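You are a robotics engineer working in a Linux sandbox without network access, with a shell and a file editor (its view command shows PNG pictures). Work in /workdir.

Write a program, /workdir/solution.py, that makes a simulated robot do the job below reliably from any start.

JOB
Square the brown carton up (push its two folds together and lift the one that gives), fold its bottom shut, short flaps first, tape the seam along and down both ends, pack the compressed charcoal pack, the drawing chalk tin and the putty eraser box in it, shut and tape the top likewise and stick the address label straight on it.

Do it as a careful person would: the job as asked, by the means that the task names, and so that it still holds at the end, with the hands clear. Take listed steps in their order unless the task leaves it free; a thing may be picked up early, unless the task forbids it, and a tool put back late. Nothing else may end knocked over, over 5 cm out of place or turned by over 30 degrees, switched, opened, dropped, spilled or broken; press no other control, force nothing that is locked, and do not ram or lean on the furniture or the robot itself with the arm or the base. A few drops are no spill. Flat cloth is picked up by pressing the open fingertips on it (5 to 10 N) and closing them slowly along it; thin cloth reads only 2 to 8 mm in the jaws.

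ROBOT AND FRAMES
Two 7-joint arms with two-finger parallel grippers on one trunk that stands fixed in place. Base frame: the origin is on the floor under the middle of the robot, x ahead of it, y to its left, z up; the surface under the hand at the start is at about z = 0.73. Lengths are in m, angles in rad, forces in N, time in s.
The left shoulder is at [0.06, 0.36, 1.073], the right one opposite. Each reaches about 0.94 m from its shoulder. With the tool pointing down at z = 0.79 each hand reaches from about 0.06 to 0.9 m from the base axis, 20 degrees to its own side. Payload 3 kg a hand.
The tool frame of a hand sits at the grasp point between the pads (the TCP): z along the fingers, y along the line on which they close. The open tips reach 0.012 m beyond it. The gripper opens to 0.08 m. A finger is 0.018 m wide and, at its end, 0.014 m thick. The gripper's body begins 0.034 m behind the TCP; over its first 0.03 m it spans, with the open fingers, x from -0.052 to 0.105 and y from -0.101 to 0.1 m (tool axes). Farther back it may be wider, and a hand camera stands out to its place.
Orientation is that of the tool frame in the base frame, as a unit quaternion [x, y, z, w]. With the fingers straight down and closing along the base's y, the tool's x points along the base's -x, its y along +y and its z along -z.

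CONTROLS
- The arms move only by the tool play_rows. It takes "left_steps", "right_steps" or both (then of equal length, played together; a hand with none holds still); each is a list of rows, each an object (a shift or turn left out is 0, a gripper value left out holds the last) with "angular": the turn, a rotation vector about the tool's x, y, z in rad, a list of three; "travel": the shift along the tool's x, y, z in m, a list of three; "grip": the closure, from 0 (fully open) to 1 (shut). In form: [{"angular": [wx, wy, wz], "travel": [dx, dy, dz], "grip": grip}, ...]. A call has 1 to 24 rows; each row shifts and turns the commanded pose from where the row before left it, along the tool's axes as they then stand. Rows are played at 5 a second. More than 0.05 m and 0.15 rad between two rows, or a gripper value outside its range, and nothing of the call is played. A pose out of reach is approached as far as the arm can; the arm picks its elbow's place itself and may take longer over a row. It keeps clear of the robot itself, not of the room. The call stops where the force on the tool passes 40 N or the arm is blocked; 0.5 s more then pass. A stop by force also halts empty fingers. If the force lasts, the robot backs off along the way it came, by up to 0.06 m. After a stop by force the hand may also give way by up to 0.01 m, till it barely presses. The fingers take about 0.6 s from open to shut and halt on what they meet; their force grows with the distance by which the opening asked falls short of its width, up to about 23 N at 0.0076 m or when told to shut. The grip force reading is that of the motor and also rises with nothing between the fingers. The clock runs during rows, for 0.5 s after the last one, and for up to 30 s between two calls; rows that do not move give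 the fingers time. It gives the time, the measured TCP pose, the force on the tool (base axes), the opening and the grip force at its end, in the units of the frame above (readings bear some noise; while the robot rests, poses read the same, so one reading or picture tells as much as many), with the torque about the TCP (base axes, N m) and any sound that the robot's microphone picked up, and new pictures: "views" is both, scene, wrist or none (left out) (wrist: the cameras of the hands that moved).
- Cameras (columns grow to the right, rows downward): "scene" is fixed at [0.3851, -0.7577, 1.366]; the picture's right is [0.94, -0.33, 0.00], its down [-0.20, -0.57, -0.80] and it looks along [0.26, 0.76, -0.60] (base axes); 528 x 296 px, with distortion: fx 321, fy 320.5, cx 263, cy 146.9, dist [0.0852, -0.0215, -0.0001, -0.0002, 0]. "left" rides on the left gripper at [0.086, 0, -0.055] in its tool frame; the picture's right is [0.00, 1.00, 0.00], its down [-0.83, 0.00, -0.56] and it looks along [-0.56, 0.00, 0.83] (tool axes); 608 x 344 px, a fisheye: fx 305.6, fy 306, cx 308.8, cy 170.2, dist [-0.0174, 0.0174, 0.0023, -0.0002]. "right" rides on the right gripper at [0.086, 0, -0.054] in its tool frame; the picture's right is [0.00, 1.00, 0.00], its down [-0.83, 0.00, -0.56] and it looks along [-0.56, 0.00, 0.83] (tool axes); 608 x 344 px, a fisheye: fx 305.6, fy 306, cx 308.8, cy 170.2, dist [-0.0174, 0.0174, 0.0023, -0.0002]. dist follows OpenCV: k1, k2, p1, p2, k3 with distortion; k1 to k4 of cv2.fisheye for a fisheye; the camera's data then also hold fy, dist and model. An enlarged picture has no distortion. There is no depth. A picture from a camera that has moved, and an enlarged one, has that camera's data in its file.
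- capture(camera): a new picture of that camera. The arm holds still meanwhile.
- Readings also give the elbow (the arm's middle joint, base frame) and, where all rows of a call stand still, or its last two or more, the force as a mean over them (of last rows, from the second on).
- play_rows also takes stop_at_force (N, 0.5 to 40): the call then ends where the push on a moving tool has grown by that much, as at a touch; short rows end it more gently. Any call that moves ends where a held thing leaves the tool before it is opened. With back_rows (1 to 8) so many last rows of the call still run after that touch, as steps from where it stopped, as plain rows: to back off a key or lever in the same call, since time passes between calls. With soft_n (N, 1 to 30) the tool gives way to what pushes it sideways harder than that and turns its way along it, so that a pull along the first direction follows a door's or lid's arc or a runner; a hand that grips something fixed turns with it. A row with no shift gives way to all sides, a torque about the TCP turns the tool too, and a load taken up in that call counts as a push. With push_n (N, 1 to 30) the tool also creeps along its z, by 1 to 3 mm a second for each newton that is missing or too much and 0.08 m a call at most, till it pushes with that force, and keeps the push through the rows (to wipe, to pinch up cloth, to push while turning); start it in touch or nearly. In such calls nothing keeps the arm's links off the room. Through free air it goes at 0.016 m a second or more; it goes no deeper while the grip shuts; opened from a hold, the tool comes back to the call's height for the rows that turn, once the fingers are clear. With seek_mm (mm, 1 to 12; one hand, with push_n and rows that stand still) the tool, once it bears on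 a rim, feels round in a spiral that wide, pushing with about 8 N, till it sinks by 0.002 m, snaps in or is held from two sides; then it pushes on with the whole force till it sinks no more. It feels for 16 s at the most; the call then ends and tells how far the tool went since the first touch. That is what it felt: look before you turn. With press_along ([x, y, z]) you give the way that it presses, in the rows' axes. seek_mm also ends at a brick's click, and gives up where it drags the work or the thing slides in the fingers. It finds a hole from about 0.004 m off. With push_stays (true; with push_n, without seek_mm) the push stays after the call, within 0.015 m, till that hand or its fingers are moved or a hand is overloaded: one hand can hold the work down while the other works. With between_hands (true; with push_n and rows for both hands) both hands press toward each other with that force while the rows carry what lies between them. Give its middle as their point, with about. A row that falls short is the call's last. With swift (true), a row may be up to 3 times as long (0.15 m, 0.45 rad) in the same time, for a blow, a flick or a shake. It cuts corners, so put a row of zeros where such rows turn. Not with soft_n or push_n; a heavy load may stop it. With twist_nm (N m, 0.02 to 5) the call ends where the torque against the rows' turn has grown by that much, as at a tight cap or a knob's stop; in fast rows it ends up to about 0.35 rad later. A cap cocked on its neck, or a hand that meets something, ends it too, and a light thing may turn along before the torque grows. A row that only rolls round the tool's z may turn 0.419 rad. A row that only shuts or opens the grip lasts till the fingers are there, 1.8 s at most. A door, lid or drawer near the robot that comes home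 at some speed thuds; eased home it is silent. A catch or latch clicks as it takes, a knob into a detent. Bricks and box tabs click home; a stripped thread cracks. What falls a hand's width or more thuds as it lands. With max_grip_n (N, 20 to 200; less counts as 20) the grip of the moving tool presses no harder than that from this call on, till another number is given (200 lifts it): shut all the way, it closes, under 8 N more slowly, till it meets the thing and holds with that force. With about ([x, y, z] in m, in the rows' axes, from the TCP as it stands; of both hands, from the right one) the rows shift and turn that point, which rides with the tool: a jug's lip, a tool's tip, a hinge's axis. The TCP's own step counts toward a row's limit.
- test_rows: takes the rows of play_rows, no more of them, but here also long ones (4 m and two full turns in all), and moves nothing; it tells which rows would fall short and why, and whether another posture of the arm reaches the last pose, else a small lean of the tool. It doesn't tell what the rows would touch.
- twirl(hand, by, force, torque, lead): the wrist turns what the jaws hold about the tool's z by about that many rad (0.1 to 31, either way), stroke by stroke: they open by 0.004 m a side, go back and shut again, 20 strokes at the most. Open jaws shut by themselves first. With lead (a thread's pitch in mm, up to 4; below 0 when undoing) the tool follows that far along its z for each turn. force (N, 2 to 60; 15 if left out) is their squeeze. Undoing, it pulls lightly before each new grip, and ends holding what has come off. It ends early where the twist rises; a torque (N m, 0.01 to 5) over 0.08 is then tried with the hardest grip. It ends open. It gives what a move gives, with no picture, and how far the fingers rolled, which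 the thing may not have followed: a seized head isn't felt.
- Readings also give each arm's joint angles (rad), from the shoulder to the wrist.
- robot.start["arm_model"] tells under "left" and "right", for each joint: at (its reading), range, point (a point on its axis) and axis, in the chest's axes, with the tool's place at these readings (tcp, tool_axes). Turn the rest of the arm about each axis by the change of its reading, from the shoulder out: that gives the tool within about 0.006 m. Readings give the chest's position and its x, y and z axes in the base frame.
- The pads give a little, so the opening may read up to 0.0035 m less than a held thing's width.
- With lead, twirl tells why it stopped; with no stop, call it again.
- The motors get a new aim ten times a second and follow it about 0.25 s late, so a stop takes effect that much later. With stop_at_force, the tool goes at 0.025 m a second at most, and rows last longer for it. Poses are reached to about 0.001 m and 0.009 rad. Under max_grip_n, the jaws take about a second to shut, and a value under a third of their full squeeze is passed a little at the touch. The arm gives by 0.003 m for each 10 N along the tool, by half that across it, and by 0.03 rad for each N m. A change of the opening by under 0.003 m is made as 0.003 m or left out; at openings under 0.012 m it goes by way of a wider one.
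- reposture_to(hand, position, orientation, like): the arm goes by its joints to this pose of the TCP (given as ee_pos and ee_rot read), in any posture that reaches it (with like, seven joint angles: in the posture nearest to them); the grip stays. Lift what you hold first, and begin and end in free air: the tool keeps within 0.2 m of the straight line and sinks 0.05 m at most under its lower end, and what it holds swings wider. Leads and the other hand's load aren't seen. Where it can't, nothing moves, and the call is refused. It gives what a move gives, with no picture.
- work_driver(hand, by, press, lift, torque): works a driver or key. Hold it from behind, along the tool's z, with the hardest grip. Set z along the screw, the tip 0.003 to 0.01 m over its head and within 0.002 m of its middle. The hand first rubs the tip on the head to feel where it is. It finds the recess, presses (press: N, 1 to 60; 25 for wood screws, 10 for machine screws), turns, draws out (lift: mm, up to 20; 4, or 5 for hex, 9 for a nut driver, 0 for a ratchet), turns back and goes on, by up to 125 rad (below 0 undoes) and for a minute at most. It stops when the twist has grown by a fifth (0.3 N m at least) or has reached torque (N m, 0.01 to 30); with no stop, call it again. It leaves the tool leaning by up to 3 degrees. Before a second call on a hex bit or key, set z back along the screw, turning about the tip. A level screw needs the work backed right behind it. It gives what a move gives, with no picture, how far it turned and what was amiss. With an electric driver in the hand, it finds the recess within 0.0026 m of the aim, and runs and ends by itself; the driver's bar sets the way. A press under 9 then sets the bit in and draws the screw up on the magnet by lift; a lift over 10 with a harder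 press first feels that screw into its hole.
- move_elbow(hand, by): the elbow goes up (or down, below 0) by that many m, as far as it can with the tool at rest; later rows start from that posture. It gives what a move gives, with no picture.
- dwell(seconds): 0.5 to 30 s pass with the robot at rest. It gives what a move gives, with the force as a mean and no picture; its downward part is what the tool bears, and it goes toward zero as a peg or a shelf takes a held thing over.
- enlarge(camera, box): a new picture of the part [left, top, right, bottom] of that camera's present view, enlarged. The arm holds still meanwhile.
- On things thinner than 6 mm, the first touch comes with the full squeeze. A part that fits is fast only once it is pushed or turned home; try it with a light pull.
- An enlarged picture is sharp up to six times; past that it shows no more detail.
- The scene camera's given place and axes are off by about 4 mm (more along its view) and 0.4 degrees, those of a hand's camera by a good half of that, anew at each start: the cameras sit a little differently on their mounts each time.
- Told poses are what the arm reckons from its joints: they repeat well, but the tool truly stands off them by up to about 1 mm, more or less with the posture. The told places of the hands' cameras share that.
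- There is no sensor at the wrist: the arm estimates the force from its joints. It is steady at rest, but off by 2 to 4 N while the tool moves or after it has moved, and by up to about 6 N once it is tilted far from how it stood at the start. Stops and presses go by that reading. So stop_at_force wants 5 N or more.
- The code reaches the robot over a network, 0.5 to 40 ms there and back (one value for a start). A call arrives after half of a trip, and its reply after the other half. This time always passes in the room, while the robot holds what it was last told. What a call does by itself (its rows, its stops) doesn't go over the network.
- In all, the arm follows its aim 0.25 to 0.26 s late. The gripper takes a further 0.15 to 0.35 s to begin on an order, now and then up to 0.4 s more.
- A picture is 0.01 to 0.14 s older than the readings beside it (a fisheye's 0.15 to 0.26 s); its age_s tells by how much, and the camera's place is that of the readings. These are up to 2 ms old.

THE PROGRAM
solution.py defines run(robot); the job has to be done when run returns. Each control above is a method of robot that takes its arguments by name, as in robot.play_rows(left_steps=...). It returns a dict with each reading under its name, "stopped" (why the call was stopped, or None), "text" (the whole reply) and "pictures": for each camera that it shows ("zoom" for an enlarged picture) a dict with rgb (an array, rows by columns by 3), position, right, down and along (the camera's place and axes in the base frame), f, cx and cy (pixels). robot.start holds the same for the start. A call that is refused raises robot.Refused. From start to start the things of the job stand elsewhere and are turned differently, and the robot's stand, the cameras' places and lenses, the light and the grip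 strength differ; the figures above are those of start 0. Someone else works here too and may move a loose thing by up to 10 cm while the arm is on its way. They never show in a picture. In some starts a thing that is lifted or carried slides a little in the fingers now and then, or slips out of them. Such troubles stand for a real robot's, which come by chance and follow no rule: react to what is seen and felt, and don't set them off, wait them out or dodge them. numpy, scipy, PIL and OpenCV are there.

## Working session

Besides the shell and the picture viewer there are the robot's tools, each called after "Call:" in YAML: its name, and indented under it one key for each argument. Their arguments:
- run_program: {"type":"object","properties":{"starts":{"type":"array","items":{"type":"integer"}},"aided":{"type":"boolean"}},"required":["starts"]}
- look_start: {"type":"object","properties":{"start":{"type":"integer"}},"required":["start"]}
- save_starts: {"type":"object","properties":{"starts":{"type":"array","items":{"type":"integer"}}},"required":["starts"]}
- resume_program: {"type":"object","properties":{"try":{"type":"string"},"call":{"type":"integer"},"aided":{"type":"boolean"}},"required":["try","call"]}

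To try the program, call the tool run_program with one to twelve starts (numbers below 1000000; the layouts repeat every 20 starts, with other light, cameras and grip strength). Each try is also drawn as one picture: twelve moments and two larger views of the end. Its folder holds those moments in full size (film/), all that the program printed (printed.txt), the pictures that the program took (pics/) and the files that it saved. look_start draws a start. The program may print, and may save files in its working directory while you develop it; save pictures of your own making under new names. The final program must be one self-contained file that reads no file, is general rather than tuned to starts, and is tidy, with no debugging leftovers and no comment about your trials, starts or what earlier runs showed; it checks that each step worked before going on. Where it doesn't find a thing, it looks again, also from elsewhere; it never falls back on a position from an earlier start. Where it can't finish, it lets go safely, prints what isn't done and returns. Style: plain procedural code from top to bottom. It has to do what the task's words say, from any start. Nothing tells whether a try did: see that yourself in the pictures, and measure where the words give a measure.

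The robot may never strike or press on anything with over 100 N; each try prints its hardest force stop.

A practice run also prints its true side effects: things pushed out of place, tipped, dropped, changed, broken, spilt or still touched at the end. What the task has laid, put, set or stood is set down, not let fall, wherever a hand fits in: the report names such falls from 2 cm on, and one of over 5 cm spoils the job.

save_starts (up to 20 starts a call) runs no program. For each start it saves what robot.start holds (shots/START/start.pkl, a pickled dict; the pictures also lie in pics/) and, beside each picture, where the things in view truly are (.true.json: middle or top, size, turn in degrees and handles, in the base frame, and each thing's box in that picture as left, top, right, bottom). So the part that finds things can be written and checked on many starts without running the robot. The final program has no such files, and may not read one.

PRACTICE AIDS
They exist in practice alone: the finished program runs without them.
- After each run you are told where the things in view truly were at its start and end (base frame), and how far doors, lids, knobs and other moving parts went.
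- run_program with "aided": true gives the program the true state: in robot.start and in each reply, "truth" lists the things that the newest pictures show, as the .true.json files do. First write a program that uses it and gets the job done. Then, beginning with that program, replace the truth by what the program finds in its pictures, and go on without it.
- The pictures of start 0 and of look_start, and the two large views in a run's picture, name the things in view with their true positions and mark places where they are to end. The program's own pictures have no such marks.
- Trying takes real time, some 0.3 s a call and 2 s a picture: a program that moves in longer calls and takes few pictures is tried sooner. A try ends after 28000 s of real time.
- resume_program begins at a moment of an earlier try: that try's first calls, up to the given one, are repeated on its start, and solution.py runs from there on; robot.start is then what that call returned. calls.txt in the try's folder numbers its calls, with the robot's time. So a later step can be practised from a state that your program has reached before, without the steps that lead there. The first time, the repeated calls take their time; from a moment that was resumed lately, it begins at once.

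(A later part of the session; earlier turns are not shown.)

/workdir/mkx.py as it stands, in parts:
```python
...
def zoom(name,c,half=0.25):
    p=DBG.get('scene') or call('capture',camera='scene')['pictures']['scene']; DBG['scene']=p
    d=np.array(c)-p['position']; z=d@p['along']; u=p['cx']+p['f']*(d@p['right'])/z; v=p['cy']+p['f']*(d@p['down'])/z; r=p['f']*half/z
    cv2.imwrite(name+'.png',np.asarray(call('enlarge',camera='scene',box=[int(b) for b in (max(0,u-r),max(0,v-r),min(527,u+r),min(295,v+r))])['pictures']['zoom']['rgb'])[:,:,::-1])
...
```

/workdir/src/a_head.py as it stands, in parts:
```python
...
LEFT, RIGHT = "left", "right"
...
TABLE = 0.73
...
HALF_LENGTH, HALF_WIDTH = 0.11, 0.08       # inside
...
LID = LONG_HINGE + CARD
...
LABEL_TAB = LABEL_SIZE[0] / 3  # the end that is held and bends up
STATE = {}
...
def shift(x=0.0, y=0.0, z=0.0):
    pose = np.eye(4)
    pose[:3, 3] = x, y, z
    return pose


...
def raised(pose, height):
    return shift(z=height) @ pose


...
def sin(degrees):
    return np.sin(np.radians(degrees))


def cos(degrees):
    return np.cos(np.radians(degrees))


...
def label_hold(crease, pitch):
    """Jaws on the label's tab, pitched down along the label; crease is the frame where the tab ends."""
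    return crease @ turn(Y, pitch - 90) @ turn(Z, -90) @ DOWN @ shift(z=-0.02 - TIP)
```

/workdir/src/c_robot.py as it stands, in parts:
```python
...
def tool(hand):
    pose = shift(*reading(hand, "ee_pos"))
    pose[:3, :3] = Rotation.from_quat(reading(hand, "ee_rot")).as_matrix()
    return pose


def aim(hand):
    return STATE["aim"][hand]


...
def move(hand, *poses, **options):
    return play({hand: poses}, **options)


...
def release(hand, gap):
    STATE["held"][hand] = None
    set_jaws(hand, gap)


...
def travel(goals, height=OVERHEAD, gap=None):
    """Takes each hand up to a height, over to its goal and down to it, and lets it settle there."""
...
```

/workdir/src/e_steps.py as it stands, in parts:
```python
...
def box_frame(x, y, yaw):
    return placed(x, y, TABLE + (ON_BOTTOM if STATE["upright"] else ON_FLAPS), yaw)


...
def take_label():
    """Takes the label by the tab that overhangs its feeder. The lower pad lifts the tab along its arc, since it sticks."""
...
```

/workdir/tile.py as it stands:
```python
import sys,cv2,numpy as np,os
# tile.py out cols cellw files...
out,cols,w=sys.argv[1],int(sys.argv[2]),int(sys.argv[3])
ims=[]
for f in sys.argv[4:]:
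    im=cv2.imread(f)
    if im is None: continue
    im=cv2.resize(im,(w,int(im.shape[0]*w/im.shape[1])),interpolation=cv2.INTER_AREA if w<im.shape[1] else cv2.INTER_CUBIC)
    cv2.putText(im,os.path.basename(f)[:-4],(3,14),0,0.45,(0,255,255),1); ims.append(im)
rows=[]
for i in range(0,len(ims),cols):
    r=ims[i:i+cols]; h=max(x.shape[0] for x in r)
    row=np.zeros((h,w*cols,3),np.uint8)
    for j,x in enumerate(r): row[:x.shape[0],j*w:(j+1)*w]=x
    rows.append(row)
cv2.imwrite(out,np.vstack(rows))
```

Call:
run_program:
  starts: [75,66,1030,1008,1015,36]
  aided: true

```text
start 75: the program ran to its end; ended at 1157 s after 630 calls; force stops 0; side effects: none; picture: runs/099_start75/film.png
truly, at the start (base frame, m): brown carton middle [0.638, -0.183, 0.732], turned -75.0 degrees; compressed charcoal pack middle [0.643, 0.151, 0.76], turned -79.0 degrees; brown carton inside top [0.6, -0.193, 0.813], turned -75.0 degrees; drawing chalk tin middle [0.552, 0.148, 0.759], turned -79.0 degrees; putty eraser box middle [0.584, 0.037, 0.765], turned 11.0 degrees; address label middle [0.772, 0.076, 0.805], turned -80.0 degrees; brown carton back bottom flap middle [0.595, -0.36, 0.741], turned to 0.0 degrees (shut 90.0, open 0.0); brown carton back wall middle [0.679, -0.338, 0.741], turned to 178.0 degrees (shut 90.0, open 0.0); brown carton front bottom flap middle [0.554, -0.205, 0.732], turned to 0.0 degrees (shut 90.0, open 0.0); brown carton left bottom flap middle [0.55, -0.175, 0.738], turned to 0.0 degrees (shut 90.0, open 0.0); brown carton left wall middle [0.63, -0.154, 0.738], turned to 2.0 degrees (shut 90.0, open 0.0); brown carton back top flap middle [0.762, -0.316, 0.741], turned to 0.0 degrees (shut 90.0, open 0.0);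 order board middle [0.605, 0.113, 0.746], turned -79.0 degrees; brown carton front top flap middle [0.721, -0.161, 0.732], turned to 0.0 degrees (shut 90.0, open 0.0); brown carton left top flap middle [0.71, -0.133, 0.738], turned to 0.0 degrees (shut 90.0, open 0.0); label feeder middle [0.798, 0.081, 0.767], turned -80.0 degrees
truly, at the end (base frame, m): brown carton middle [0.624, -0.307, 0.777], turned 180.0 degrees; address label middle [0.613, -0.184, 0.825], turned -91.0 degrees; order board middle [0.605, 0.113, 0.746], turned -79.0 degrees; red tape gun middle [0.686, -0.513, 0.759], turned 4.0 degrees; brown carton front top flap middle [0.624, -0.267, 0.823], turned to 90.2 degrees (shut 90.0, open 0.0)
truly, parts that move: brown carton back bottom flap turns from 90 (shut) to 0 (open) degrees: 0 at the start, -2.4 to 90.3 on the way, 90 at the end; brown carton back wall turns from 90 (shut) to 0 (open) degrees: 178 at the start, 45 to 178 on the way, 92 at the end; brown carton front bottom flap turns from 90 (shut) to 0 (open) degrees: 0 at the start, 0 to 90.3 on the way, 90 at the end; brown carton left bottom flap turns from 90 (shut) to 0 (open) degrees: 0 at the start, 0 to 147.5 on the way, 89.7 at the end; brown carton left wall turns from 90 (shut) to 0 (open) degrees: 2 at the start, 2 to 135 on the way, 88 at the end; brown carton back top flap turns from 90 (shut) to 0 (open) degrees: 0 at the start, -85 to 90.3 on the way, 90.2 at the end; brown carton front top flap turns from 90 (shut) to 0 (open) degrees: 0 at the start, -86 to 90.3 on the way, 90.2 at the end; brown carton left top flap turns from 90 (shut) to 0 (open) degrees: 0 at the start, 0 to 149.3 on the way, 90 at the end
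[7 #172] Trouble: the tape does not cover the seam and its end
[7 #227] Trouble: the tape does not cover the seam and its end
[7 #282] Trouble: the tape does not cover the seam and its end
[15 #531] Trouble: the tape gun has slid in the jaws
[18 #630] The carton is packed, taped and labelled.
[18 #630] end #630 t1156 cpu 24

start 66: the program ran to its end; ended at 954 s after 518 calls; force stops 0; side effects: none; picture: runs/099_start66/film.png
truly, at the start (base frame, m): brown carton middle [0.562, -0.218, 0.732], turned -10.0 degrees; compressed charcoal pack middle [0.501, 0.088, 0.76], turned 84.0 degrees; brown carton inside top [0.555, -0.257, 0.813], turned -10.0 degrees; drawing chalk tin middle [0.589, 0.064, 0.759], turned 84.0 degrees; putty eraser box middle [0.59, 0.179, 0.765], turned 174.0 degrees; address label middle [0.724, 0.109, 0.805], turned -96.0 degrees; brown carton left bottom flap middle [0.518, -0.294, 0.738], turned to 0.0 degrees (shut 90.0, open 0.0); brown carton front bottom flap middle [0.547, -0.303, 0.732], turned to 0.0 degrees (shut 90.0, open 0.0); brown carton back bottom flap middle [0.705, -0.33, 0.741], turned to 0.0 degrees (shut 90.0, open 0.0); order board middle [0.548, 0.113, 0.746], turned 84.0 degrees; brown carton left wall middle [0.532, -0.213, 0.738], turned to 2.0 degrees (shut 90.0, open 0.0); red tape gun middle [0.645, -0.548, 0.759], turned -8.0 degrees; brown carton right bottom flap middle [0.735, -0.331, 0.735], turned to -0.0 degrees (shut 90.0, open 0.0); brown carton back wall middle [0.719, -0.245, 0.741], turned to 178.0 degrees (shut 90.0, open 0.0); brown carton left top flap middle [0.546, -0.132, 0.738], turned to 0.0 degrees (shut 90.0, open 0.0); brown carton front top flap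 middle [0.576, -0.133, 0.732], turned to 0.0 degrees (shut 90.0, open 0.0)
truly, at the end (base frame, m): brown carton middle [0.615, -0.295, 0.777], turned 179.0 degrees; address label middle [0.608, -0.174, 0.825], turned -90.0 degrees; order board middle [0.549, 0.113, 0.746], turned 84.0 degrees; red tape gun middle [0.647, -0.547, 0.759], turned -8.0 degrees; label feeder middle [0.75, 0.106, 0.767], turned -96.0 degrees; brown carton front top flap middle [0.616, -0.254, 0.823], turned to 90.2 degrees (shut 90.0, open 0.0)
truly, parts that move: brown carton left bottom flap turns from 90 (shut) to 0 (open) degrees: 0 at the start, 0 to 149.3 on the way, 89.7 at the end; brown carton front bottom flap turns from 90 (shut) to 0 (open) degrees: 0 at the start, 0 to 90.3 on the way, 90 at the end; brown carton back bottom flap turns from 90 (shut) to 0 (open) degrees: 0 at the start, -2.4 to 90.3 on the way, 90 at the end; brown carton left wall turns from 90 (shut) to 0 (open) degrees: 2 at the start, 2 to 135 on the way, 89.3 at the end; brown carton right bottom flap turns from 90 (shut) to 0 (open) degrees: -0 at the start, -0 to 147.9 on the way, 89.7 at the end; brown carton back wall turns from 90 (shut) to 0 (open) degrees: 178 at the start, 45 to 178 on the way, 90.7 at the end; brown carton left top flap turns from 90 (shut) to 0 (open) degrees: 0 at the start, 0 to 149.4 on the way, 90.1 at the end; brown carton front top flap turns from 90 (shut) to 0 (open) degrees: 0 at the start, -84.8 to 90.3 on the way, 90.2 at the end
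[7 #146] Trouble: the tape gun has slid in the jaws
[15 #389] Trouble: the tape gun has slid in the jaws
[15 #420] Trouble: the tape gun has slid in the jaws
[18 #518] The carton is packed, taped and labelled.
[18 #518] end #518 t954 cpu 22

start 1030: the program ran to its end; ended at 822 s after 446 calls; force stops 1, the hardest at 41 N; side effects: parcel label is still touched; picture: runs/099_start1030/film.png
truly, at the start (base frame, m): brown carton middle [0.593, -0.133, 0.732], turned -82.0 degrees; compressed charcoal pack middle [0.599, 0.142, 0.76], turned -89.0 degrees; brown carton inside top [0.554, -0.138, 0.813], turned -82.0 degrees; drawing chalk tin middle [0.509, 0.156, 0.759], turned -89.0 degrees; putty eraser box middle [0.52, 0.041, 0.765], turned 1.0 degrees; address label middle [0.727, 0.119, 0.805], turned -81.0 degrees; order board middle [0.554, 0.112, 0.746], turned -89.0 degrees; label feeder middle [0.753, 0.124, 0.767], turned -81.0 degrees; brown carton back bottom flap middle [0.529, -0.303, 0.741], turned to 0.0 degrees (shut 90.0, open 0.0); brown carton front bottom flap middle [0.508, -0.145, 0.732], turned to 0.0 degrees (shut 90.0, open 0.0); brown carton left bottom flap middle [0.507, -0.114, 0.738], turned to 0.0 degrees (shut 90.0, open 0.0); brown carton right bottom flap middle [0.537, -0.332, 0.735], turned to -0.0 degrees (shut 90.0, open 0.0); brown carton back wall middle [0.614, -0.292, 0.741], turned to 178.0 degrees (shut 90.0, open 0.0); brown carton left wall middle [0.589, -0.103, 0.738], turned to 2.0 degrees (shut 90.0, open 0.0); brown carton right wall middle [0.619, -0.322, 0.735], turned to 2.0 degrees (shut 90.0, open 0.0); brown carton back top flap middle [0.7, -0.28, 0.741], turned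 to 0.0 degrees (shut 90.0, open 0.0)
truly, at the end (base frame, m): brown carton middle [0.593, -0.294, 0.777], turned -179.0 degrees; address label middle [0.479, 0.159, 1.048], turned 0.0 degrees; order board middle [0.554, 0.112, 0.746], turned -89.0 degrees; red tape gun middle [0.63, -0.569, 0.759], turned 7.0 degrees; label feeder middle [0.753, 0.123, 0.767], turned -81.0 degrees; brown carton front top flap middle [0.592, -0.253, 0.823], turned to 90.2 degrees (shut 90.0, open 0.0); brown carton back top flap middle [0.585, -0.171, 0.823], turned to 90.3 degrees (shut 90.0, open 0.0); brown carton back wall middle [0.584, -0.13, 0.777], turned to 92.1 degrees (shut 90.0, open 0.0)
truly, parts that move: brown carton back bottom flap turns from 90 (shut) to 0 (open) degrees: 0 at the start, -2.5 to 90.3 on the way, 90 at the end; brown carton front bottom flap turns from 90 (shut) to 0 (open) degrees: 0 at the start, -0.1 to 90.3 on the way, 90 at the end; brown carton left bottom flap turns from 90 (shut) to 0 (open) degrees: 0 at the start, 0 to 148.7 on the way, 89.7 at the end; brown carton right bottom flap turns from 90 (shut) to 0 (open) degrees: -0 at the start, -0 to 149 on the way, 89.7 at the end; brown carton back wall turns from 90 (shut) to 0 (open) degrees: 178 at the start, 45 to 178 on the way, 92.1 at the end; brown carton left wall turns from 90 (shut) to 0 (open) degrees: 2 at the start, 2 to 135 on the way, 87.9 at the end; brown carton right wall turns from 90 (shut) to 0 (open) degrees: 2 at the start, 2 to 135 on the way, 87.9 at the end; brown carton back top flap turns from 90 (shut) to 0 (open) degrees: 0 at the start, -84.4 to 90.3 on the way, 90.3 at the end
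[16 #415] Trouble: stopped in row 4 (left hand): the force on the tool passed its limit at 41 N (the readings are from after the stop); the commanded pose is now the meas
[16 #425] Trouble: the address label is not to be seen
[16 #434] Trouble: the address label is not to be seen
[16 #443] Trouble: the address label is not to be seen
[16 #446] Not done: stick the label on; put the tape gun back; take the hands clear
[16 #446] end #446 t822 cpu 22

start 1008: the program ran to its end; ended at 776 s after 427 calls; force stops 0; side effects: none; picture: runs/099_start1008/film.png
truly, at the start (base frame, m): brown carton middle [0.643, -0.155, 0.732], turned -90.0 degrees; compressed charcoal pack middle [0.654, 0.12, 0.76], turned -95.0 degrees; brown carton inside top [0.603, -0.155, 0.813], turned -90.0 degrees; drawing chalk tin middle [0.565, 0.142, 0.759], turned -95.0 degrees; putty eraser box middle [0.566, 0.027, 0.765], turned -5.0 degrees; address label middle [0.775, 0.032, 0.805], turned -104.0 degrees; brown carton back bottom flap middle [0.557, -0.315, 0.741], turned to 0.0 degrees (shut 90.0, open 0.0); brown carton back wall middle [0.643, -0.315, 0.741], turned to 178.0 degrees (shut 90.0, open 0.0); brown carton right bottom flap middle [0.561, -0.345, 0.735], turned to -0.0 degrees (shut 90.0, open 0.0); brown carton right wall middle [0.643, -0.345, 0.735], turned to 2.0 degrees (shut 90.0, open 0.0); brown carton front bottom flap middle [0.557, -0.155, 0.732], turned to 0.0 degrees (shut 90.0, open 0.0); order board middle [0.606, 0.094, 0.746], turned -95.0 degrees; brown carton left bottom flap middle [0.561, -0.125, 0.738], turned to 0.0 degrees (shut 90.0, open 0.0); brown carton left wall middle [0.643, -0.125, 0.738], turned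 to 2.0 degrees (shut 90.0, open 0.0); brown carton back top flap middle [0.729, -0.315, 0.741], turned to 0.0 degrees (shut 90.0, open 0.0); brown carton right top flap middle [0.726, -0.345, 0.735], turned to -0.0 degrees (shut 90.0, open 0.0)
truly, at the end (base frame, m): brown carton middle [0.622, -0.317, 0.777], turned 180.0 degrees; address label middle [0.613, -0.197, 0.825], turned -90.0 degrees; order board middle [0.606, 0.094, 0.746], turned -95.0 degrees; red tape gun middle [0.68, -0.561, 0.759], turned 2.0 degrees; brown carton front top flap middle [0.622, -0.277, 0.823], turned to 90.3 degrees (shut 90.0, open 0.0)
truly, parts that move: brown carton back bottom flap turns from 90 (shut) to 0 (open) degrees: 0 at the start, -2.4 to 90.3 on the way, 90 at the end; brown carton back wall turns from 90 (shut) to 0 (open) degrees: 178 at the start, 45 to 178 on the way, 91.2 at the end; brown carton right bottom flap turns from 90 (shut) to 0 (open) degrees: -0 at the start, -0 to 148.1 on the way, 89.7 at the end; brown carton right wall turns from 90 (shut) to 0 (open) degrees: 2 at the start, 2 to 135 on the way, 88.8 at the end; brown carton front bottom flap turns from 90 (shut) to 0 (open) degrees: 0 at the start, 0 to 90.3 on the way, 90 at the end; brown carton left bottom flap turns from 90 (shut) to 0 (open) degrees: 0 at the start, 0 to 151.2 on the way, 89.7 at the end; brown carton left wall turns from 90 (shut) to 0 (open) degrees: 2 at the start, 2 to 135 on the way, 88.8 at the end; brown carton back top flap turns from 90 (shut) to 0 (open) degrees: 0 at the start, -84.4 to 90.3 on the way, 90.3 at the end
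[18 #427] The carton is packed, taped and labelled.
[18 #427] end #427 t776 cpu 20

start 1015: the program ran to its end; ended at 785 s after 432 calls; force stops 0; side effects: none; picture: runs/099_start1015/film.png
truly, at the start (base frame, m): brown carton middle [0.638, -0.183, 0.732], turned -75.0 degrees; compressed charcoal pack middle [0.643, 0.151, 0.76], turned -79.0 degrees; brown carton inside top [0.6, -0.193, 0.813], turned -75.0 degrees; drawing chalk tin middle [0.552, 0.148, 0.759], turned -79.0 degrees; putty eraser box middle [0.584, 0.037, 0.765], turned 11.0 degrees; address label middle [0.772, 0.076, 0.805], turned -80.0 degrees; brown carton back bottom flap middle [0.595, -0.36, 0.741], turned to 0.0 degrees (shut 90.0, open 0.0); brown carton back wall middle [0.679, -0.338, 0.741], turned to 178.0 degrees (shut 90.0, open 0.0); brown carton front bottom flap middle [0.554, -0.205, 0.732], turned to 0.0 degrees (shut 90.0, open 0.0); order board middle [0.605, 0.113, 0.746], turned -79.0 degrees; brown carton left bottom flap middle [0.55, -0.175, 0.738], turned to 0.0 degrees (shut 90.0, open 0.0); brown carton left wall middle [0.63, -0.154, 0.738], turned to 2.0 degrees (shut 90.0, open 0.0); brown carton back top flap middle [0.762, -0.316, 0.741], turned to 0.0 degrees (shut 90.0, open 0.0); brown carton front top flap middle [0.721, -0.161, 0.732], turned to 0.0 degrees (shut 90.0, open 0.0); brown carton left top flap middle [0.71, -0.133, 0.738], turned to 0.0 degrees (shut 90.0, open 0.0); red tape gun middle [0.683, -0.516, 0.759], turned 4.0 degrees
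truly, at the end (base frame, m): brown carton middle [0.624, -0.304, 0.777], turned 179.0 degrees; address label middle [0.618, -0.18, 0.825], turned -91.0 degrees; order board middle [0.605, 0.113, 0.746], turned -79.0 degrees; red tape gun middle [0.684, -0.513, 0.759], turned 4.0 degrees; brown carton front top flap middle [0.625, -0.263, 0.823], turned to 90.2 degrees (shut 90.0, open 0.0)
truly, parts that move: brown carton back bottom flap turns from 90 (shut) to 0 (open) degrees: 0 at the start, -2.4 to 90.3 on the way, 90 at the end; brown carton back wall turns from 90 (shut) to 0 (open) degrees: 178 at the start, 45 to 178 on the way, 92.4 at the end; brown carton front bottom flap turns from 90 (shut) to 0 (open) degrees: 0 at the start, 0 to 90.3 on the way, 90 at the end; brown carton left bottom flap turns from 90 (shut) to 0 (open) degrees: 0 at the start, 0 to 149 on the way, 89.7 at the end; brown carton left wall turns from 90 (shut) to 0 (open) degrees: 2 at the start, 2 to 135 on the way, 87.6 at the end; brown carton back top flap turns from 90 (shut) to 0 (open) degrees: 0 at the start, -83.8 to 90.3 on the way, 90.3 at the end; brown carton front top flap turns from 90 (shut) to 0 (open) degrees: 0 at the start, -85.9 to 90.3 on the way, 90.2 at the end; brown carton left top flap turns from 90 (shut) to 0 (open) degrees: 0 at the start, 0 to 149.2 on the way, 90.1 at the end
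[18 #432] The carton is packed, taped and labelled.
[18 #432] end #432 t785 cpu 20

start 36: the program ran to its end; ended at 780 s after 432 calls; force stops 0; side effects: none; picture: runs/099_start36/film.png
truly, at the start (base frame, m): brown carton middle [0.644, -0.19, 0.732], turned -71.0 degrees; compressed charcoal pack middle [0.647, 0.13, 0.76], turned -87.0 degrees; brown carton inside top [0.606, -0.203, 0.813], turned -71.0 degrees; drawing chalk tin middle [0.556, 0.14, 0.759], turned -87.0 degrees; putty eraser box middle [0.573, 0.025, 0.765], turned 3.0 degrees; address label middle [0.771, 0.109, 0.805], turned -105.0 degrees; order board middle [0.604, 0.097, 0.746], turned -87.0 degrees; label feeder middle [0.797, 0.102, 0.767], turned -105.0 degrees; brown carton left bottom flap middle [0.556, -0.189, 0.738], turned to 0.0 degrees (shut 90.0, open 0.0); brown carton front bottom flap middle [0.562, -0.219, 0.732], turned to 0.0 degrees (shut 90.0, open 0.0); brown carton left wall middle [0.633, -0.162, 0.738], turned to 2.0 degrees (shut 90.0, open 0.0); brown carton back bottom flap middle [0.616, -0.37, 0.741], turned to 0.0 degrees (shut 90.0, open 0.0); brown carton back wall middle [0.697, -0.341, 0.741], turned to 178.0 degrees (shut 90.0, open 0.0); brown carton left top flap middle [0.711, -0.134, 0.738], turned to 0.0 degrees (shut 90.0, open 0.0); brown carton front top flap middle [0.725, -0.161, 0.732], turned to 0.0 degrees (shut 90.0, open 0.0)
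truly, at the end (base frame, m): brown carton middle [0.625, -0.308, 0.777], turned 179.0 degrees; address label middle [0.618, -0.186, 0.825], turned -91.0 degrees; order board middle [0.604, 0.097, 0.746], turned -87.0 degrees; brown carton front top flap middle [0.626, -0.267, 0.823], turned to 90.2 degrees (shut 90.0, open 0.0); red tape gun middle [0.732, -0.513, 0.759], turned 18.0 degrees
truly, parts that move: brown carton left bottom flap turns from 90 (shut) to 0 (open) degrees: 0 at the start, 0 to 149.7 on the way, 89.7 at the end; brown carton front bottom flap turns from 90 (shut) to 0 (open) degrees: 0 at the start, 0 to 90.3 on the way, 90 at the end; brown carton left wall turns from 90 (shut) to 0 (open) degrees: 2 at the start, 2 to 135 on the way, 88.5 at the end; brown carton back bottom flap turns from 90 (shut) to 0 (open) degrees: 0 at the start, -2.4 to 90.3 on the way, 90 at the end; brown carton back wall turns from 90 (shut) to 0 (open) degrees: 178 at the start, 45 to 178 on the way, 91.5 at the end; brown carton left top flap turns from 90 (shut) to 0 (open) degrees: 0 at the start, 0 to 149.5 on the way, 90 at the end; brown carton front top flap turns from 90 (shut) to 0 (open) degrees: 0 at the start, -85.5 to 90.3 on the way, 90.2 at the end; brown carton back top flap turns from 90 (shut) to 0 (open) degrees: 0 at the start, -85.6 to 90.3 on the way, 90.3 at the end
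[18 #432] The carton is packed, taped and labelled.
[18 #432] end #432 t780 cpu 19
```

```bash
cd /workdir && cat lg; for s in 75 66 1030 1008 1015 36; do echo == $s; grep -E "PRESS|SHARES|SEATED|Trouble" runs/099_start$s/dbg.txt | cut -c1-110 | sed 's/np.float64//g; s/0000000000*[0-9]//g; s/\(\.[0-9][0-9][0-9]\)[0-9]*/\1/g' | tr '\n' ';' | cut -c1-1500; echo; done; ./lg 099_start1030 404 420
```

```text
#!/bin/sh
# lg <try> <from> <to> [pattern]: compact log
awk -v a=$2 -v b=$3 '$1>=a && $1<=b' /workdir/runs/$1*/log.txt | grep -v ' capt ' | grep -E "${4:-.}" | sed 's/E\[[^]]*\]//g; s/<[a-z<][^|]*//; s/; the commanded pose.*//; s/, /,/g; s/  */ /g; s/ play / /; s/stops so far: [0-9]*//' | cut -c1-250
== 75
SHARES [(0.0), (0.0)];SEATED 0.051 0.022;PRESS 0.118 4.1 0.022 21.8;PRESS -0.118 3.0 0.022 22.1;PRESS -0.115 3.3 0.022 21.7;PRESS -0.113 3.0 0.022 21.9;PRESS -0.111 3.2 0.022 21.7;SHARES [(1.0), (0.75)];Trouble: the tape does not cover the seam and its end;SHARES [(1.0), (0.75)];SEATED 0.054 0.022;PRESS 0.118 3.7 0.022 22.0;PRESS 0.115 3.8 0.022 22.1;PRESS 0.113 4.0 0.022 21.7;PRESS -0.118 4.5 0.022 21.9;SHARES [(1.0), (0.75)];Trouble: the tape does not cover the seam and its end;SHARES [(1.0), (0.75)];SEATED 0.041 0.022;PRESS 0.118 3.5 0.022 21.5;PRESS 0.115 4.0 0.022 21.9;PRESS -0.118 3.2 0.022 21.5;PRESS -0.115 4.3 0.022 21.9;SHARES [(1.0), (0.75)];Trouble: the tape does not cover the seam and its end;SHARES [(1.0), (0.75)];SEATED 0.093 0.022;PRESS 0.118 4.2 0.022 22.2;PRESS -0.118 3.7 0.022 22.2;PRESS -0.115 3.3 0.022 21.7;PRESS -0.113 3.9 0.022 21.5;PRESS -0.111 4.6 0.023 21.7;SHARES [(1.0), (1.0)];SHARES [(0.0), (0.0)];SEATED 0.108 0.022;Trouble: the tape gun has slid in the jaws;SHARES [(0.095), (0.125)];SEATED 0.042 0.022;PRESS 0.118 4.0 0.022 22.4;PRESS 0.115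 4.0 0.022 21.9;PRESS -0.118 2.9 0.022 22.0;PRESS -0.115 3.3 0.022 22.0;PRESS -0.113 4.4 0.022 22.1;SHARES [(1.0), (1.0)];

== 66
SHARES [(0.0), (0.0)];SEATED 0.163 0.022;Trouble: the tape gun has slid in the jaws;SHARES [(0.095), (0.0)];SEATED 0.056 0.022;PRESS 0.118 3.8 0.022 22.3;PRESS 0.115 4.1 0.022 21.9;PRESS -0.118 4.1 0.022 22.2;SHARES [(1.0), (1.0)];SHARES [(0.047), (0.0)];SEATED 0.120 0.022;Trouble: the tape gun has slid in the jaws;SHARES [(0.095), (0.0)];SEATED 0.128 0.022;Trouble: the tape gun has slid in the jaws;SHARES [(0.0), (0.0)];SEATED 0.052 0.022;PRESS 0.118 4.6 0.022 22.8;PRESS -0.118 1.9 0.022 22.2;PRESS -0.115 4.1 0.022 22.2;SHARES [(1.0), (1.0)];

== 1030
SHARES [(0.0), (0.0)];SEATED 0.050 0.021;PRESS 0.118 4.5 0.021 40.0;PRESS -0.118 5.8 0.021 40.4;SHARES [(1.0), (1.0)];SHARES [(0.0), (0.0)];SEATED 0.039 0.021;PRESS 0.118 5.4 0.021 40.3;PRESS -0.118 6.9 0.021 40.0;SHARES [(1.0), (1.0)];Trouble: stopped in row 4 (left hand): the force on the tool passed its limit at 41 N (the readings are from a;Trouble: the address label is not to be seen;Trouble: the address label is not to be seen;Trouble: the address label is not to be seen;

== 1008
SHARES [(0.0), (0.0)];SEATED 0.068 0.021;PRESS 0.118 3.4 0.021 36.0;PRESS 0.115 5.1 0.021 35.9;PRESS -0.118 8.8 0.022 35.4;SHARES [(1.0), (1.0)];SHARES [(0.047), (0.125)];SEATED 0.078 0.021;PRESS 0.118 3.8 0.021 36.1;PRESS 0.115 5.0 0.021 35.8;PRESS -0.118 7.6 0.022 36.0;SHARES [(1.0), (1.0)];

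== 1015
SHARES [(0.0), (0.0)];SEATED 0.059 0.021;PRESS 0.118 3.8 0.021 30.2;PRESS 0.115 4.4 0.022 29.9;PRESS -0.118 6.4 0.022 29.8;SHARES [(1.0), (1.0)];SHARES [(0.0), (0.0)];SEATED 0.051 0.021;PRESS 0.118 4.2 0.022 30.3;PRESS -0.118 5.5 0.022 30.4;SHARES [(1.0), (1.0)];

== 36
SHARES [(0.0), (0.0)];SEATED 0.079 0.022;PRESS 0.118 3.6 0.022 22.0;PRESS 0.115 4.0 0.022 22.6;PRESS 0.113 4.2 0.022 21.8;PRESS -0.118 3.3 0.023 21.9;PRESS -0.115 4.1 0.023 22.3;SHARES [(1.0), (1.0)];SHARES [(0.047), (0.0)];SEATED 0.095 0.022;PRESS 0.118 3.8 0.022 22.0;PRESS 0.115 4.1 0.022 21.9;PRESS -0.118 3.8 0.022 22.4;PRESS -0.115 4.1 0.022 21.9;SHARES [(1.0), (1.0)];

404 t748 travel:481| L[0.6008,-0.1714,0.9176] F[-1.5,0.9,-3.0] o0.0003 | bbf=90 btf=90 fbf=90 ftf=90 ltf=90 lw=88 rbf=90 rtf=90 c[0.627,-0.291,0.777] y-180 t90 | 
405 t751 stick_label:1450| L[0.5775,-0.1696,0.852] F[-2.3,0.5,1.1] o0.0003 | bbf=90 btf=90 fbf=90 ftf=90 lbf=90 ltf=90 rbf=90 rtf=90 c[0.627,-0.292,0.777] y-180 t90 | 
406 t752 set_jaws:410| L[0.5776,-0.1699,0.8507] F[-1.0,0.8,-1.7] o0.0162 | bbf=90 btf=90 fbf=90 ftf=90 lbf=90 ltf=90 rbf=90 rtf=90 c[0.627,-0.292,0.777] y-180 t90 | 
407 t755 stick_label:1452| L[0.5417,-0.1701,0.8564] F[-2.1,-0.6,-3.5] o0.0162 | bbf=90 btf=90 fbf=90 ftf=90 lbf=90 ltf=90 rbf=90 rtf=90 c[0.627,-0.292,0.777] y-180 t90 | 
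408 t756 stick_label:1453| L[0.5209,-0.1704,0.9369] F[-1.4,-0.7,-2.0] o0.0162 | bbf=90 btf=90 fbf=90 ftf=90 lbf=90 ltf=90 rbf=90 rtf=90 c[0.627,-0.292,0.777] y-180 t90 | 
409 t760 travel:481| L[0.6602,-0.1676,0.8588] F[-0.6,0.6,0.9] o0.0003 | bbf=90 btf=90 fbf=90 ftf=90 lbf=90 ltf=90 lw=88 rbf=90 rtf=90 c[0.629,-0.292,0.777] y-180 t90 | 
410 t761 stick_label:1460| L[0.6607,-0.1684,0.8572] F[-0.2,1.2,6.5] o0.0003 | bbf=90 btf=90 fbf=90 ftf=90 lbf=90 ltf=90 lw=88 rbf=90 rtf=90 c[0.63,-0.292,0.777] y-180 t90 | 
411 t763 stick_label:1461| L[0.6621,-0.1698,0.8571] F[-10.7,9.3,36.6] o0.0003 | bbf=90 btf=90 fbf=90 ftf=90 lbf=90 ltf=90 lw=88 rbf=90 rtf=90 c[0.631,-0.294,0.777] y-179 t90 | 
412 t764 dwel stick_label:1462| L[0.6621,-0.1699,0.857] F[-10.0,8.4,35.6] o0.0003 R[0.4785,-0.5796,1.1018] F[-0.4,-0.6,-0.3] o0.0558 | bbf=90 btf=90 fbf=90 ftf=90 lbf=90 ltf=90 lw=88 rbf=90 rtf=90 c[0.631,-0.294,0.777] y-179 t90 | 
413 t765 stick_label:1463| L[0.6618,-0.1696,0.8572] F[2.3,-1.5,5.6] o0.0003 | bbf=90 btf=90 fbf=90 ftf=90 lbf=90 ltf=90 lw=88 rbf=90 rtf=90 c[0.631,-0.293,0.777] y-179 t90 | 
414 t766 stick_label:1460| L[0.6225,-0.1698,0.8571] F[1.0,-2.1,5.2] o0.0003 | bbf=90 btf=90 fbf=90 ftf=90 lbf=90 ltf=90 lw=88 rbf=90 rtf=90 c[0.593,-0.294,0.777] y-179 t90 | 
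415 t768 stick_label:1461| L[0.6232,-0.1702,0.8573] F[-2.6,2.6,5.4] o0.0003 | bbf=90 btf=90 fbf=90 ftf=90 lbf=90 ltf=90 lw=88 rbf=90 rtf=90 c[0.593,-0.294,0.777] y-179 t90 | ,the hardest at 41 N stopped in row 4 (left hand): the force on the tool pas
416 t769 let_go:1486| L[0.6228,-0.1645,0.8957] F[0.4,0.8,-0.8] o0.0003 R[0.4789,-0.5799,1.1418] F[0.9,-0.1,-0.9] o0.0558 | bbf=90 btf=90 fbf=90 ftf=90 lbf=90 ltf=90 lw=88 rtf=90 c[0.593,-0.294,0.777] y-179 t90 | ,the hardest at 41 N
417 t770 straighten:461| L[0.6229,-0.1642,1.0592] F[-0.7,0.9,0.2] o0.0003 | bbf=90 btf=90 fbf=90 ftf=90 lbf=90 ltf=90 lw=88 rtf=90 c[0.593,-0.294,0.777] y-179 t90 | ,the hardest at 41 N
418 t773 repo straighten:464| L[0.4797,0.1606,1.0997] F[-0.7,-0.7,0.3] o0.0003 | btf=90 c[0.593,-0.294,0.777] y-179 t90 | ,the hardest at 41 N
419 t775 travel:481| L[0.481,0.1593,1.0999] F[-0.4,-0.9,0.9] o0.0003 R[0.4801,-0.5802,1.1] F[-0.7,-0.5,-0.2] o0.0558 | btf=90 ftf=90 c[0.593,-0.294,0.777] y-179 t90 | ,the hardest at 41 N
420 t777 travel:481| L[0.6544,0.119,1.0284] F[-0.2,-0.8,-0.2] o0.0003 | bbf=90 btf=90 ftf=90 ltf=90 lw=88 rtf=90 c[0.593,-0.294,0.777] y-179 t90 | ,the hardest at 41 N
```

```bash
cd /workdir && ./lg 099_start1030 394 404 | cut -c1-130; echo; ./lg 099_start1008 396 415 | cut -c1-110; ls runs/099_start1030/film; python3 tile.py v/a.png 2 608 $(ls runs/099_start1030/pics/*_left.png | tail -14 | head -6)
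```

```text
394 t732 travel:481| L[0.6532,0.118,1.0287] F[0.2,1.1,-1.5] o0.0639 | bbf=90 btf=90 ftf=90 ltf=90 lw=88 rtf=90 c[0.627,-0.291,0.77
396 t736 travel:481| L[0.6393,0.1043,0.9416] F[-1.3,0.1,-2.3] o0.0801 | bbf=90 btf=90 ftf=90 ltf=90 lw=88 rtf=90 c[0.627,-0.291,0.
398 t737 take_label:1432| L[0.6511,0.1066,0.812] F[-0.8,-0.5,-2.0] o0.0303 | bbf=90 btf=90 lbf=90 ltf=90 lw=88 rbf=90 rtf=90 c[0.6
399 t740 take_label:1433| L[0.6888,0.1129,0.8276] F[-1.9,0.8,-2.5] o0.0303 | bbf=90 btf=90 lbf=90 ltf=90 lw=88 rbf=90 rtf=90 c[0.6
400 t741 take_label:1434| L[0.6871,0.1129,0.8295] F[-1.7,-0.6,-2.3] o0.0123 | bbf=90 btf=90 lbf=90 ltf=90 lw=88 rbf=90 rtf=90 c[0.
401 t742 set_jaws:410| L[0.6869,0.113,0.8298] F[-2.9,0.0,-3.0] o0.0003 | bbf=90 btf=90 lbf=90 ltf=90 lw=88 rbf=90 rtf=90 c[0.627,-
402 t744 take_label:1436| L[0.6775,0.1112,0.8602] F[-2.1,0.4,-3.0] o0.0003 | bbf=90 btf=90 lbf=90 ltf=90 lw=88 rbf=90 rtf=90 c[0.6
403 t745 take_label:1437| L[0.6475,0.1061,0.95] F[-2.3,-0.8,-1.7] o0.0003 | bbf=90 btf=90 ftf=90 ltf=90 lw=88 rtf=90 c[0.627,-0.29
404 t748 travel:481| L[0.6008,-0.1714,0.9176] F[-1.5,0.9,-3.0] o0.0003 | bbf=90 btf=90 fbf=90 ftf=90 ltf=90 lw=88 rbf=90 rtf=90 c[

396 t723 take_label:1432| L[0.7025,0.0512,0.8118] F[-0.1,-0.8,-2.1] o0.0301 | bbf=90 btf=90 lbf=90 ltf=90 lw=8
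397 t726 take_label:1433| L[0.7395,0.0416,0.8267] F[0.5,-1.0,-1.7] o0.0301 | bbf=90 btf=90 ftf=90 lbf=90 ltf=9
398 t728 take_label:1434| L[0.7374,0.042,0.8296] F[0.4,-1.1,-1.3] o0.0122 | bbf=90 btf=90 ftf=90 lbf=90 ltf=90
399 t729 set_jaws:410| L[0.7371,0.0424,0.8297] F[-2.3,-1.1,-1.3] o0.0004 | bbf=90 btf=90 ftf=90 lbf=90 ltf=90 
400 t730 take_label:1436| L[0.7282,0.0443,0.8591] F[-0.6,-0.3,-1.8] o0.0004 | bbf=90 btf=90 ftf=90 lbf=90 ltf=
401 t732 take_label:1437| L[0.6986,0.0525,0.9496] F[-1.8,-0.4,0.1] o0.0004 | bbf=90 btf=90 ftf=90 lbf=90 ltf=9
402 t735 travel:481| L[0.5992,-0.1957,0.9186] F[-0.8,-1.2,-2.4] o0.0004 | bbf=90 btf=90 fbf=90 ftf=90 ltf=90 l
403 t738 stick_label:1450| L[0.5772,-0.1969,0.8507] F[-0.2,-1.9,0.5] o0.0004 | bbf=90 btf=90 fbf=90 ftf=90 lbf
404 t739 set_jaws:410| L[0.5768,-0.1968,0.8502] F[-0.3,-1.4,-1.3] o0.0163 | bbf=90 btf=90 fbf=90 ftf=90 lbf=90
405 t742 stick_label:1452| L[0.5413,-0.1967,0.8565] F[-1.8,-2.4,-2.2] o0.0163 | bbf=90 btf=90 fbf=90 ftf=90 lb
406 t743 stick_label:1453| L[0.5212,-0.1965,0.9359] F[-1.0,-1.7,-2.0] o0.0163 | bbf=90 btf=90 fbf=90 ftf=90 lb
407 t747 travel:481| L[0.6594,-0.1949,0.8579] F[-1.6,-0.7,-2.2] o0.0000 | bbf=90 btf=90 fbf=90 ftf=90 lbf=90 l
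408 t748 stick_label:1460| L[0.6594,-0.1949,0.8525] F[-1.8,-1.0,-2.0] o0.0000 | bbf=90 btf=90 fbf=90 ftf=90 lb
409 t749 stick_label:1461| L[0.6595,-0.1955,0.8393] F[-4.2,1.4,7.1] o0.0000 | bbf=90 btf=90 fbf=90 ftf=90 lbf=
410 t751 dwel stick_label:1462| L[0.6595,-0.1955,0.8392] F[-3.8,1.2,7.6] o0.0000 R[0.4807,-0.5806,1.1003] F[-0
411 t752 stick_label:1463| L[0.6589,-0.1951,0.8521] F[0.2,-2.2,-1.3] o0.0000 | bbf=90 btf=90 fbf=90 ftf=90 lbf
412 t753 stick_label:1460| L[0.6219,-0.1949,0.853] F[-1.5,-1.0,0.0] o0.0000 | bbf=90 btf=90 ftf=90 lbf=90 ltf=
413 t755 stick_label:1461| L[0.622,-0.1945,0.8393] F[-5.1,2.1,10.3] o0.0000 | bbf=90 btf=90 ftf=90 lbf=90 ltf=
414 t756 dwel stick_label:1462| L[0.6221,-0.1946,0.8389] F[-4.7,1.4,9.9] o0.0000 R[0.4807,-0.5806,1.1003] F[-1
415 t758 stick_label:1463| L[0.6212,-0.1953,0.8534] F[-1.7,-0.3,0.1] o0.0000 | bbf=90 btf=90 ftf=90 lbf=90 ltf
00_0s.png
01_36s.png
02_61s.png
03_99s.png
04_147s.png
05_192s.png
06_278s.png
07_344s.png
08_476s.png
09_663s.png
10_737s.png
11_822s.png
```

View /workdir/v/a.png

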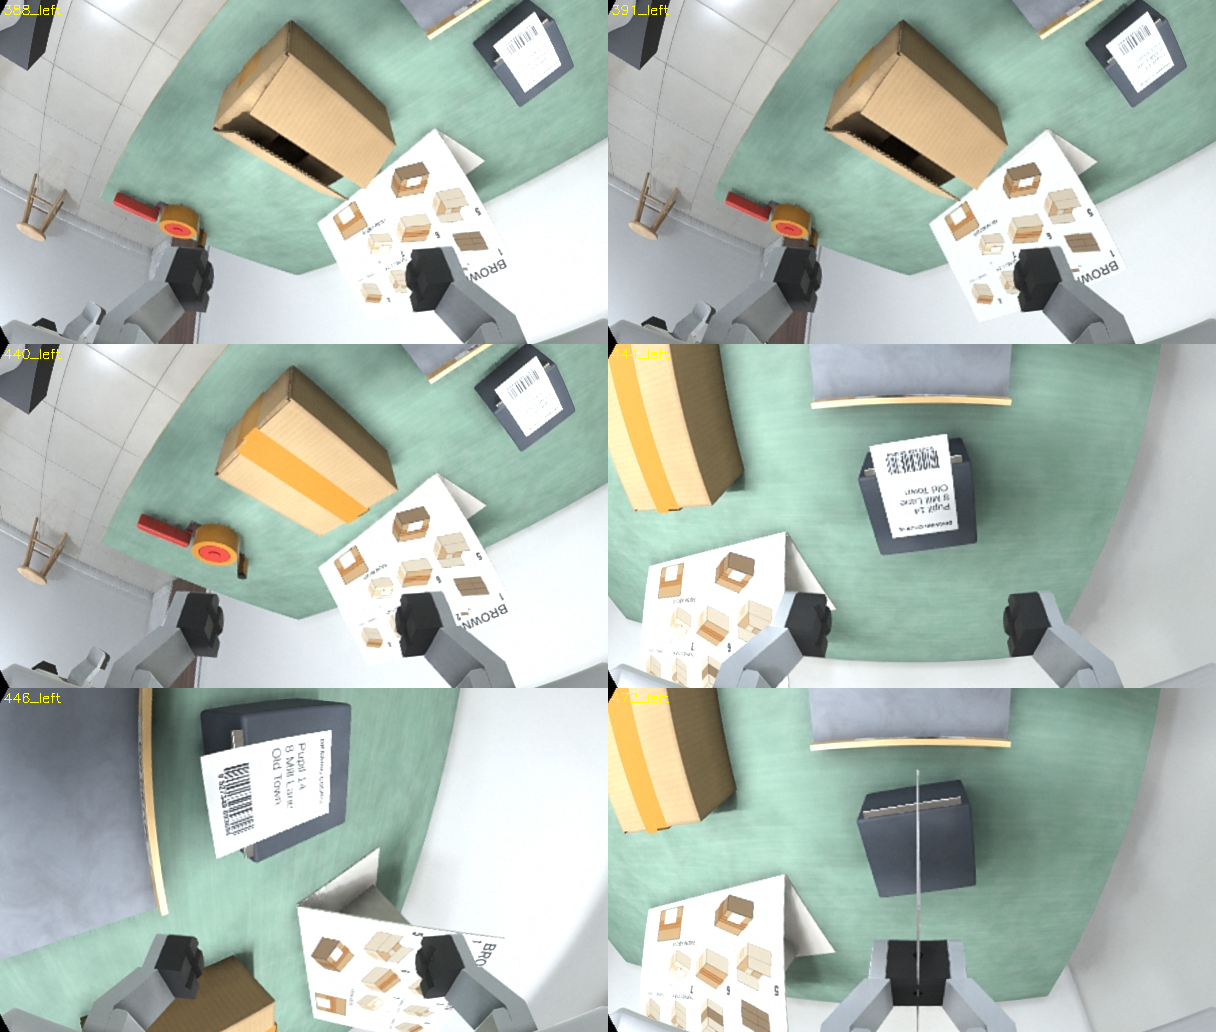

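```bash
cd /workdir && ls runs/099_start1030/state_1[5-7]* && sed -n 392,398p runs/099_start1030/calls.txt && cat > x.py <<'E'
def experiment():
    box = box_frame(*STATE["carton"])
    take_label()
    top = box @ shift(0, HALF_WIDTH / 2, LID)
    def lay(slope, pitch):
        return label_hold(top @ shift(0.05 - 2 * LABEL_TAB * cos(slope), 0, 2 * LABEL_TAB * sin(slope) - 0.002), pitch)
    c=top[:3,3]+(-0.01,0,0.03)
    zoom('z0',tool(LEFT)[:3,3]-(0,0,0.03),0.1)
    travel({LEFT: raised(lay(50, 42), 0.015)}, TABLE + 0.24); zoom('z1',c,0.1)
    move(LEFT, lay(50, 42), lay(35, 48), speed=0.04, spin=14); zoom('z2',c,0.1)
    move(LEFT, lay(20, 53), lay(10, 55), speed=0.04, spin=14); zoom('z3',c,0.1)
    move(LEFT, lay(0, 55), speed=0.04, spin=14); zoom('z4',c,0.1)
    release(LEFT, 0.016); zoom('z5',c,0.1)
    move(LEFT, shift(*top[:3, :3] @ (-0.018, 0, 0.003)) @ aim(LEFT), speed=0.02); zoom('z6',c,0.1)
    move(LEFT, shift(*top[:3, :3] @ (-0.018, 0, 0.003)) @ aim(LEFT), speed=0.02); zoom('z7',c,0.1)
    move(LEFT, shift(*top[:3, :3] @ (-0.02, 0, 0.08)) @ aim(LEFT)); zoom('z8',c,0.1)
E
python3 mkx.py 099_start1030 16 $(ls runs/099_start1030/state_16* | sed 's/.*_//; s/.pkl//') x.py
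```

```text
runs/099_start1030/state_15_342.pkl
runs/099_start1030/state_16_392.pkl
392 725.1 s capture
393 728.6 s play_rows
394 731.8 s play_rows
395 731.8 s capture
396 735.8 s play_rows
397 735.8 s capture
398 737.0 s play_rows
```

Call:
resume_program:
  try: "099_start1030"
  call: 392

```text
start 1030: the program ran to its end; ended at 758 s after 29 calls; force stops 0; side effects: none; picture: runs/100_start1030/film.png
truly, at the start (base frame, m): brown carton middle [0.593, -0.133, 0.732], turned -82.0 degrees; compressed charcoal pack middle [0.599, 0.142, 0.76], turned -89.0 degrees; brown carton inside top [0.554, -0.138, 0.813], turned -82.0 degrees; drawing chalk tin middle [0.509, 0.156, 0.759], turned -89.0 degrees; putty eraser box middle [0.52, 0.041, 0.765], turned 1.0 degrees; address label middle [0.727, 0.119, 0.805], turned -81.0 degrees; order board middle [0.554, 0.112, 0.746], turned -89.0 degrees; label feeder middle [0.753, 0.124, 0.767], turned -81.0 degrees; brown carton back bottom flap middle [0.529, -0.303, 0.741], turned to 0.0 degrees (shut 90.0, open 0.0); brown carton front bottom flap middle [0.508, -0.145, 0.732], turned to 0.0 degrees (shut 90.0, open 0.0); brown carton left bottom flap middle [0.507, -0.114, 0.738], turned to 0.0 degrees (shut 90.0, open 0.0); brown carton right bottom flap middle [0.537, -0.332, 0.735], turned to -0.0 degrees (shut 90.0, open 0.0); brown carton back wall middle [0.614, -0.292, 0.741], turned to 178.0 degrees (shut 90.0, open 0.0); brown carton left wall middle [0.589, -0.103, 0.738], turned to 2.0 degrees (shut 90.0, open 0.0); brown carton right wall middle [0.619, -0.322, 0.735], turned to 2.0 degrees (shut 90.0, open 0.0); brown carton back top flap middle [0.7, -0.28,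 0.741], turned to 0.0 degrees (shut 90.0, open 0.0)
truly, at the end (base frame, m): brown carton middle [0.627, -0.291, 0.777], turned -180.0 degrees; address label middle [0.615, -0.171, 0.825], turned -90.0 degrees; brown carton right top flap middle [0.552, -0.209, 0.819], turned to 90.2 degrees (shut 90.0, open 0.0); brown carton back top flap middle [0.621, -0.168, 0.823], turned to 90.3 degrees (shut 90.0, open 0.0); brown carton right wall middle [0.512, -0.21, 0.777], turned to 87.9 degrees (shut 90.0, open 0.0); brown carton front top flap middle [0.627, -0.25, 0.823], turned to 90.3 degrees (shut 90.0, open 0.0); brown carton back wall middle [0.62, -0.128, 0.777], turned to 92.1 degrees (shut 90.0, open 0.0); brown carton left top flap middle [0.695, -0.21, 0.819], turned to 90.1 degrees (shut 90.0, open 0.0); brown carton left wall middle [0.735, -0.208, 0.777], turned to 87.9 degrees (shut 90.0, open 0.0); order board middle [0.554, 0.112, 0.746], turned -89.0 degrees; red tape gun middle [0.63, -0.569, 0.759], turned 7.0 degrees; label feeder middle [0.753, 0.124, 0.767], turned -81.0 degrees
truly, parts that move: brown carton back bottom flap turns from 90 (shut) to 0 (open) degrees: 0 at the start, -2.5 to 90.3 on the way, 90 at the end; brown carton front bottom flap turns from 90 (shut) to 0 (open) degrees: 0 at the start, -0.1 to 90.3 on the way, 90 at the end; brown carton left bottom flap turns from 90 (shut) to 0 (open) degrees: 0 at the start, 0 to 148.7 on the way, 89.7 at the end; brown carton right bottom flap turns from 90 (shut) to 0 (open) degrees: -0 at the start, -0 to 149 on the way, 89.7 at the end; brown carton back wall turns from 90 (shut) to 0 (open) degrees: 178 at the start, 45 to 178 on the way, 92.1 at the end; brown carton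 left wall turns from 90 (shut) to 0 (open) degrees: 2 at the start, 2 to 135 on the way, 87.9 at the end; brown carton right wall turns from 90 (shut) to 0 (open) degrees: 2 at the start, 2 to 135 on the way, 87.9 at the end; brown carton back top flap turns from 90 (shut) to 0 (open) degrees: 0 at the start, -84.4 to 90.3 on the way, 90.3 at the end
  fit 395 white  q1.00 (0.725 0.118 9.1) 
  fit 397 white  q1.00 (0.727 0.119 9.2) 
   #405 zoom:1633 4.31 times; it has an f, cx and cy of its own
   #407 zoom:1633 3.44 times; it has an f, cx and cy of its own
   #409 zoom:1633 3.44 times; it has an f, cx and cy of its own
   #411 zoom:1633 3.44 times; it has an f, cx and cy of its own
   #413 zoom:1633 3.44 times; it has an f, cx and cy of its own
   #415 zoom:1633 3.44 times; it has an f, cx and cy of its own
   #417 zoom:1633 3.44 times; it has an f, cx and cy of its own
   #419 zoom:1633 3.44 times; it has an f, cx and cy of its own
   #421 zoom:1633 3.44 times; it has an f, cx and cy of its own
end #421 t758 cpu 1
```

```bash
cd /workdir && python3 tile.py v/a.png 3 420 runs/100_start1030/z?.png; ./lg 100_start1030 398 421 play | cut -c1-100
```

```text
398 t737 take_label:1432| L[0.6503,0.1074,0.812] F[-0.4,-1.4,-1.7] o0.0303 | | 
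399 t740 take_label:1433| L[0.6884,0.1135,0.8275] F[-1.5,1.0,-2.8] o0.0303 | | 
400 t741 take_label:1434| L[0.6872,0.1136,0.8297] F[-2.2,-0.8,-2.2] o0.0123 | | 
401 t742 set_jaws:410| L[0.6868,0.1135,0.83] F[-2.1,0.2,-2.9] o0.0003 | | 
402 t744 take_label:1436| L[0.6771,0.1118,0.86] F[-2.4,0.0,-2.3] o0.0003 | | 
403 t745 take_label:1437| L[0.6476,0.1065,0.9501] F[-2.5,-0.7,-2.0] o0.0003 | | 
406 t749 travel:481| L[0.6002,-0.1704,0.9183] F[-0.4,0.7,-3.5] o0.0003 | | 
408 t750 experiment:1644<_run:1653 | L[0.5892,-0.1706,0.8923] F[-1.6,0.0,-2.4] o0.0003 | | 
410 t752 experiment:1645<_run:1653 | L[0.579,-0.1706,0.8637] F[-2.4,1.4,-1.9] o0.0003 | | 
412 t753 experiment:1646<_run:1653 | L[0.578,-0.1705,0.8519] F[-1.2,-0.4,0.9] o0.0003 | | 
414 t754 set_jaws:410| L[0.5776,-0.1705,0.8504] F[-1.5,1.2,-0.8] o0.0162 | | 
416 t755 experiment:1648<_run:1653 | L[0.5596,-0.1706,0.8539] F[0.0,0.1,-1.5] o0.0162 | | 
418 t757 experiment:1649<_run:1653 | L[0.5421,-0.171,0.8571] F[-0.6,0.8,-2.5] o0.0162 | | 
420 t758 experiment:1650<_run:1653 | L[0.5222,-0.1702,0.9355] F[-2.1,-0.7,-2.1] o0.0162 | | 
```

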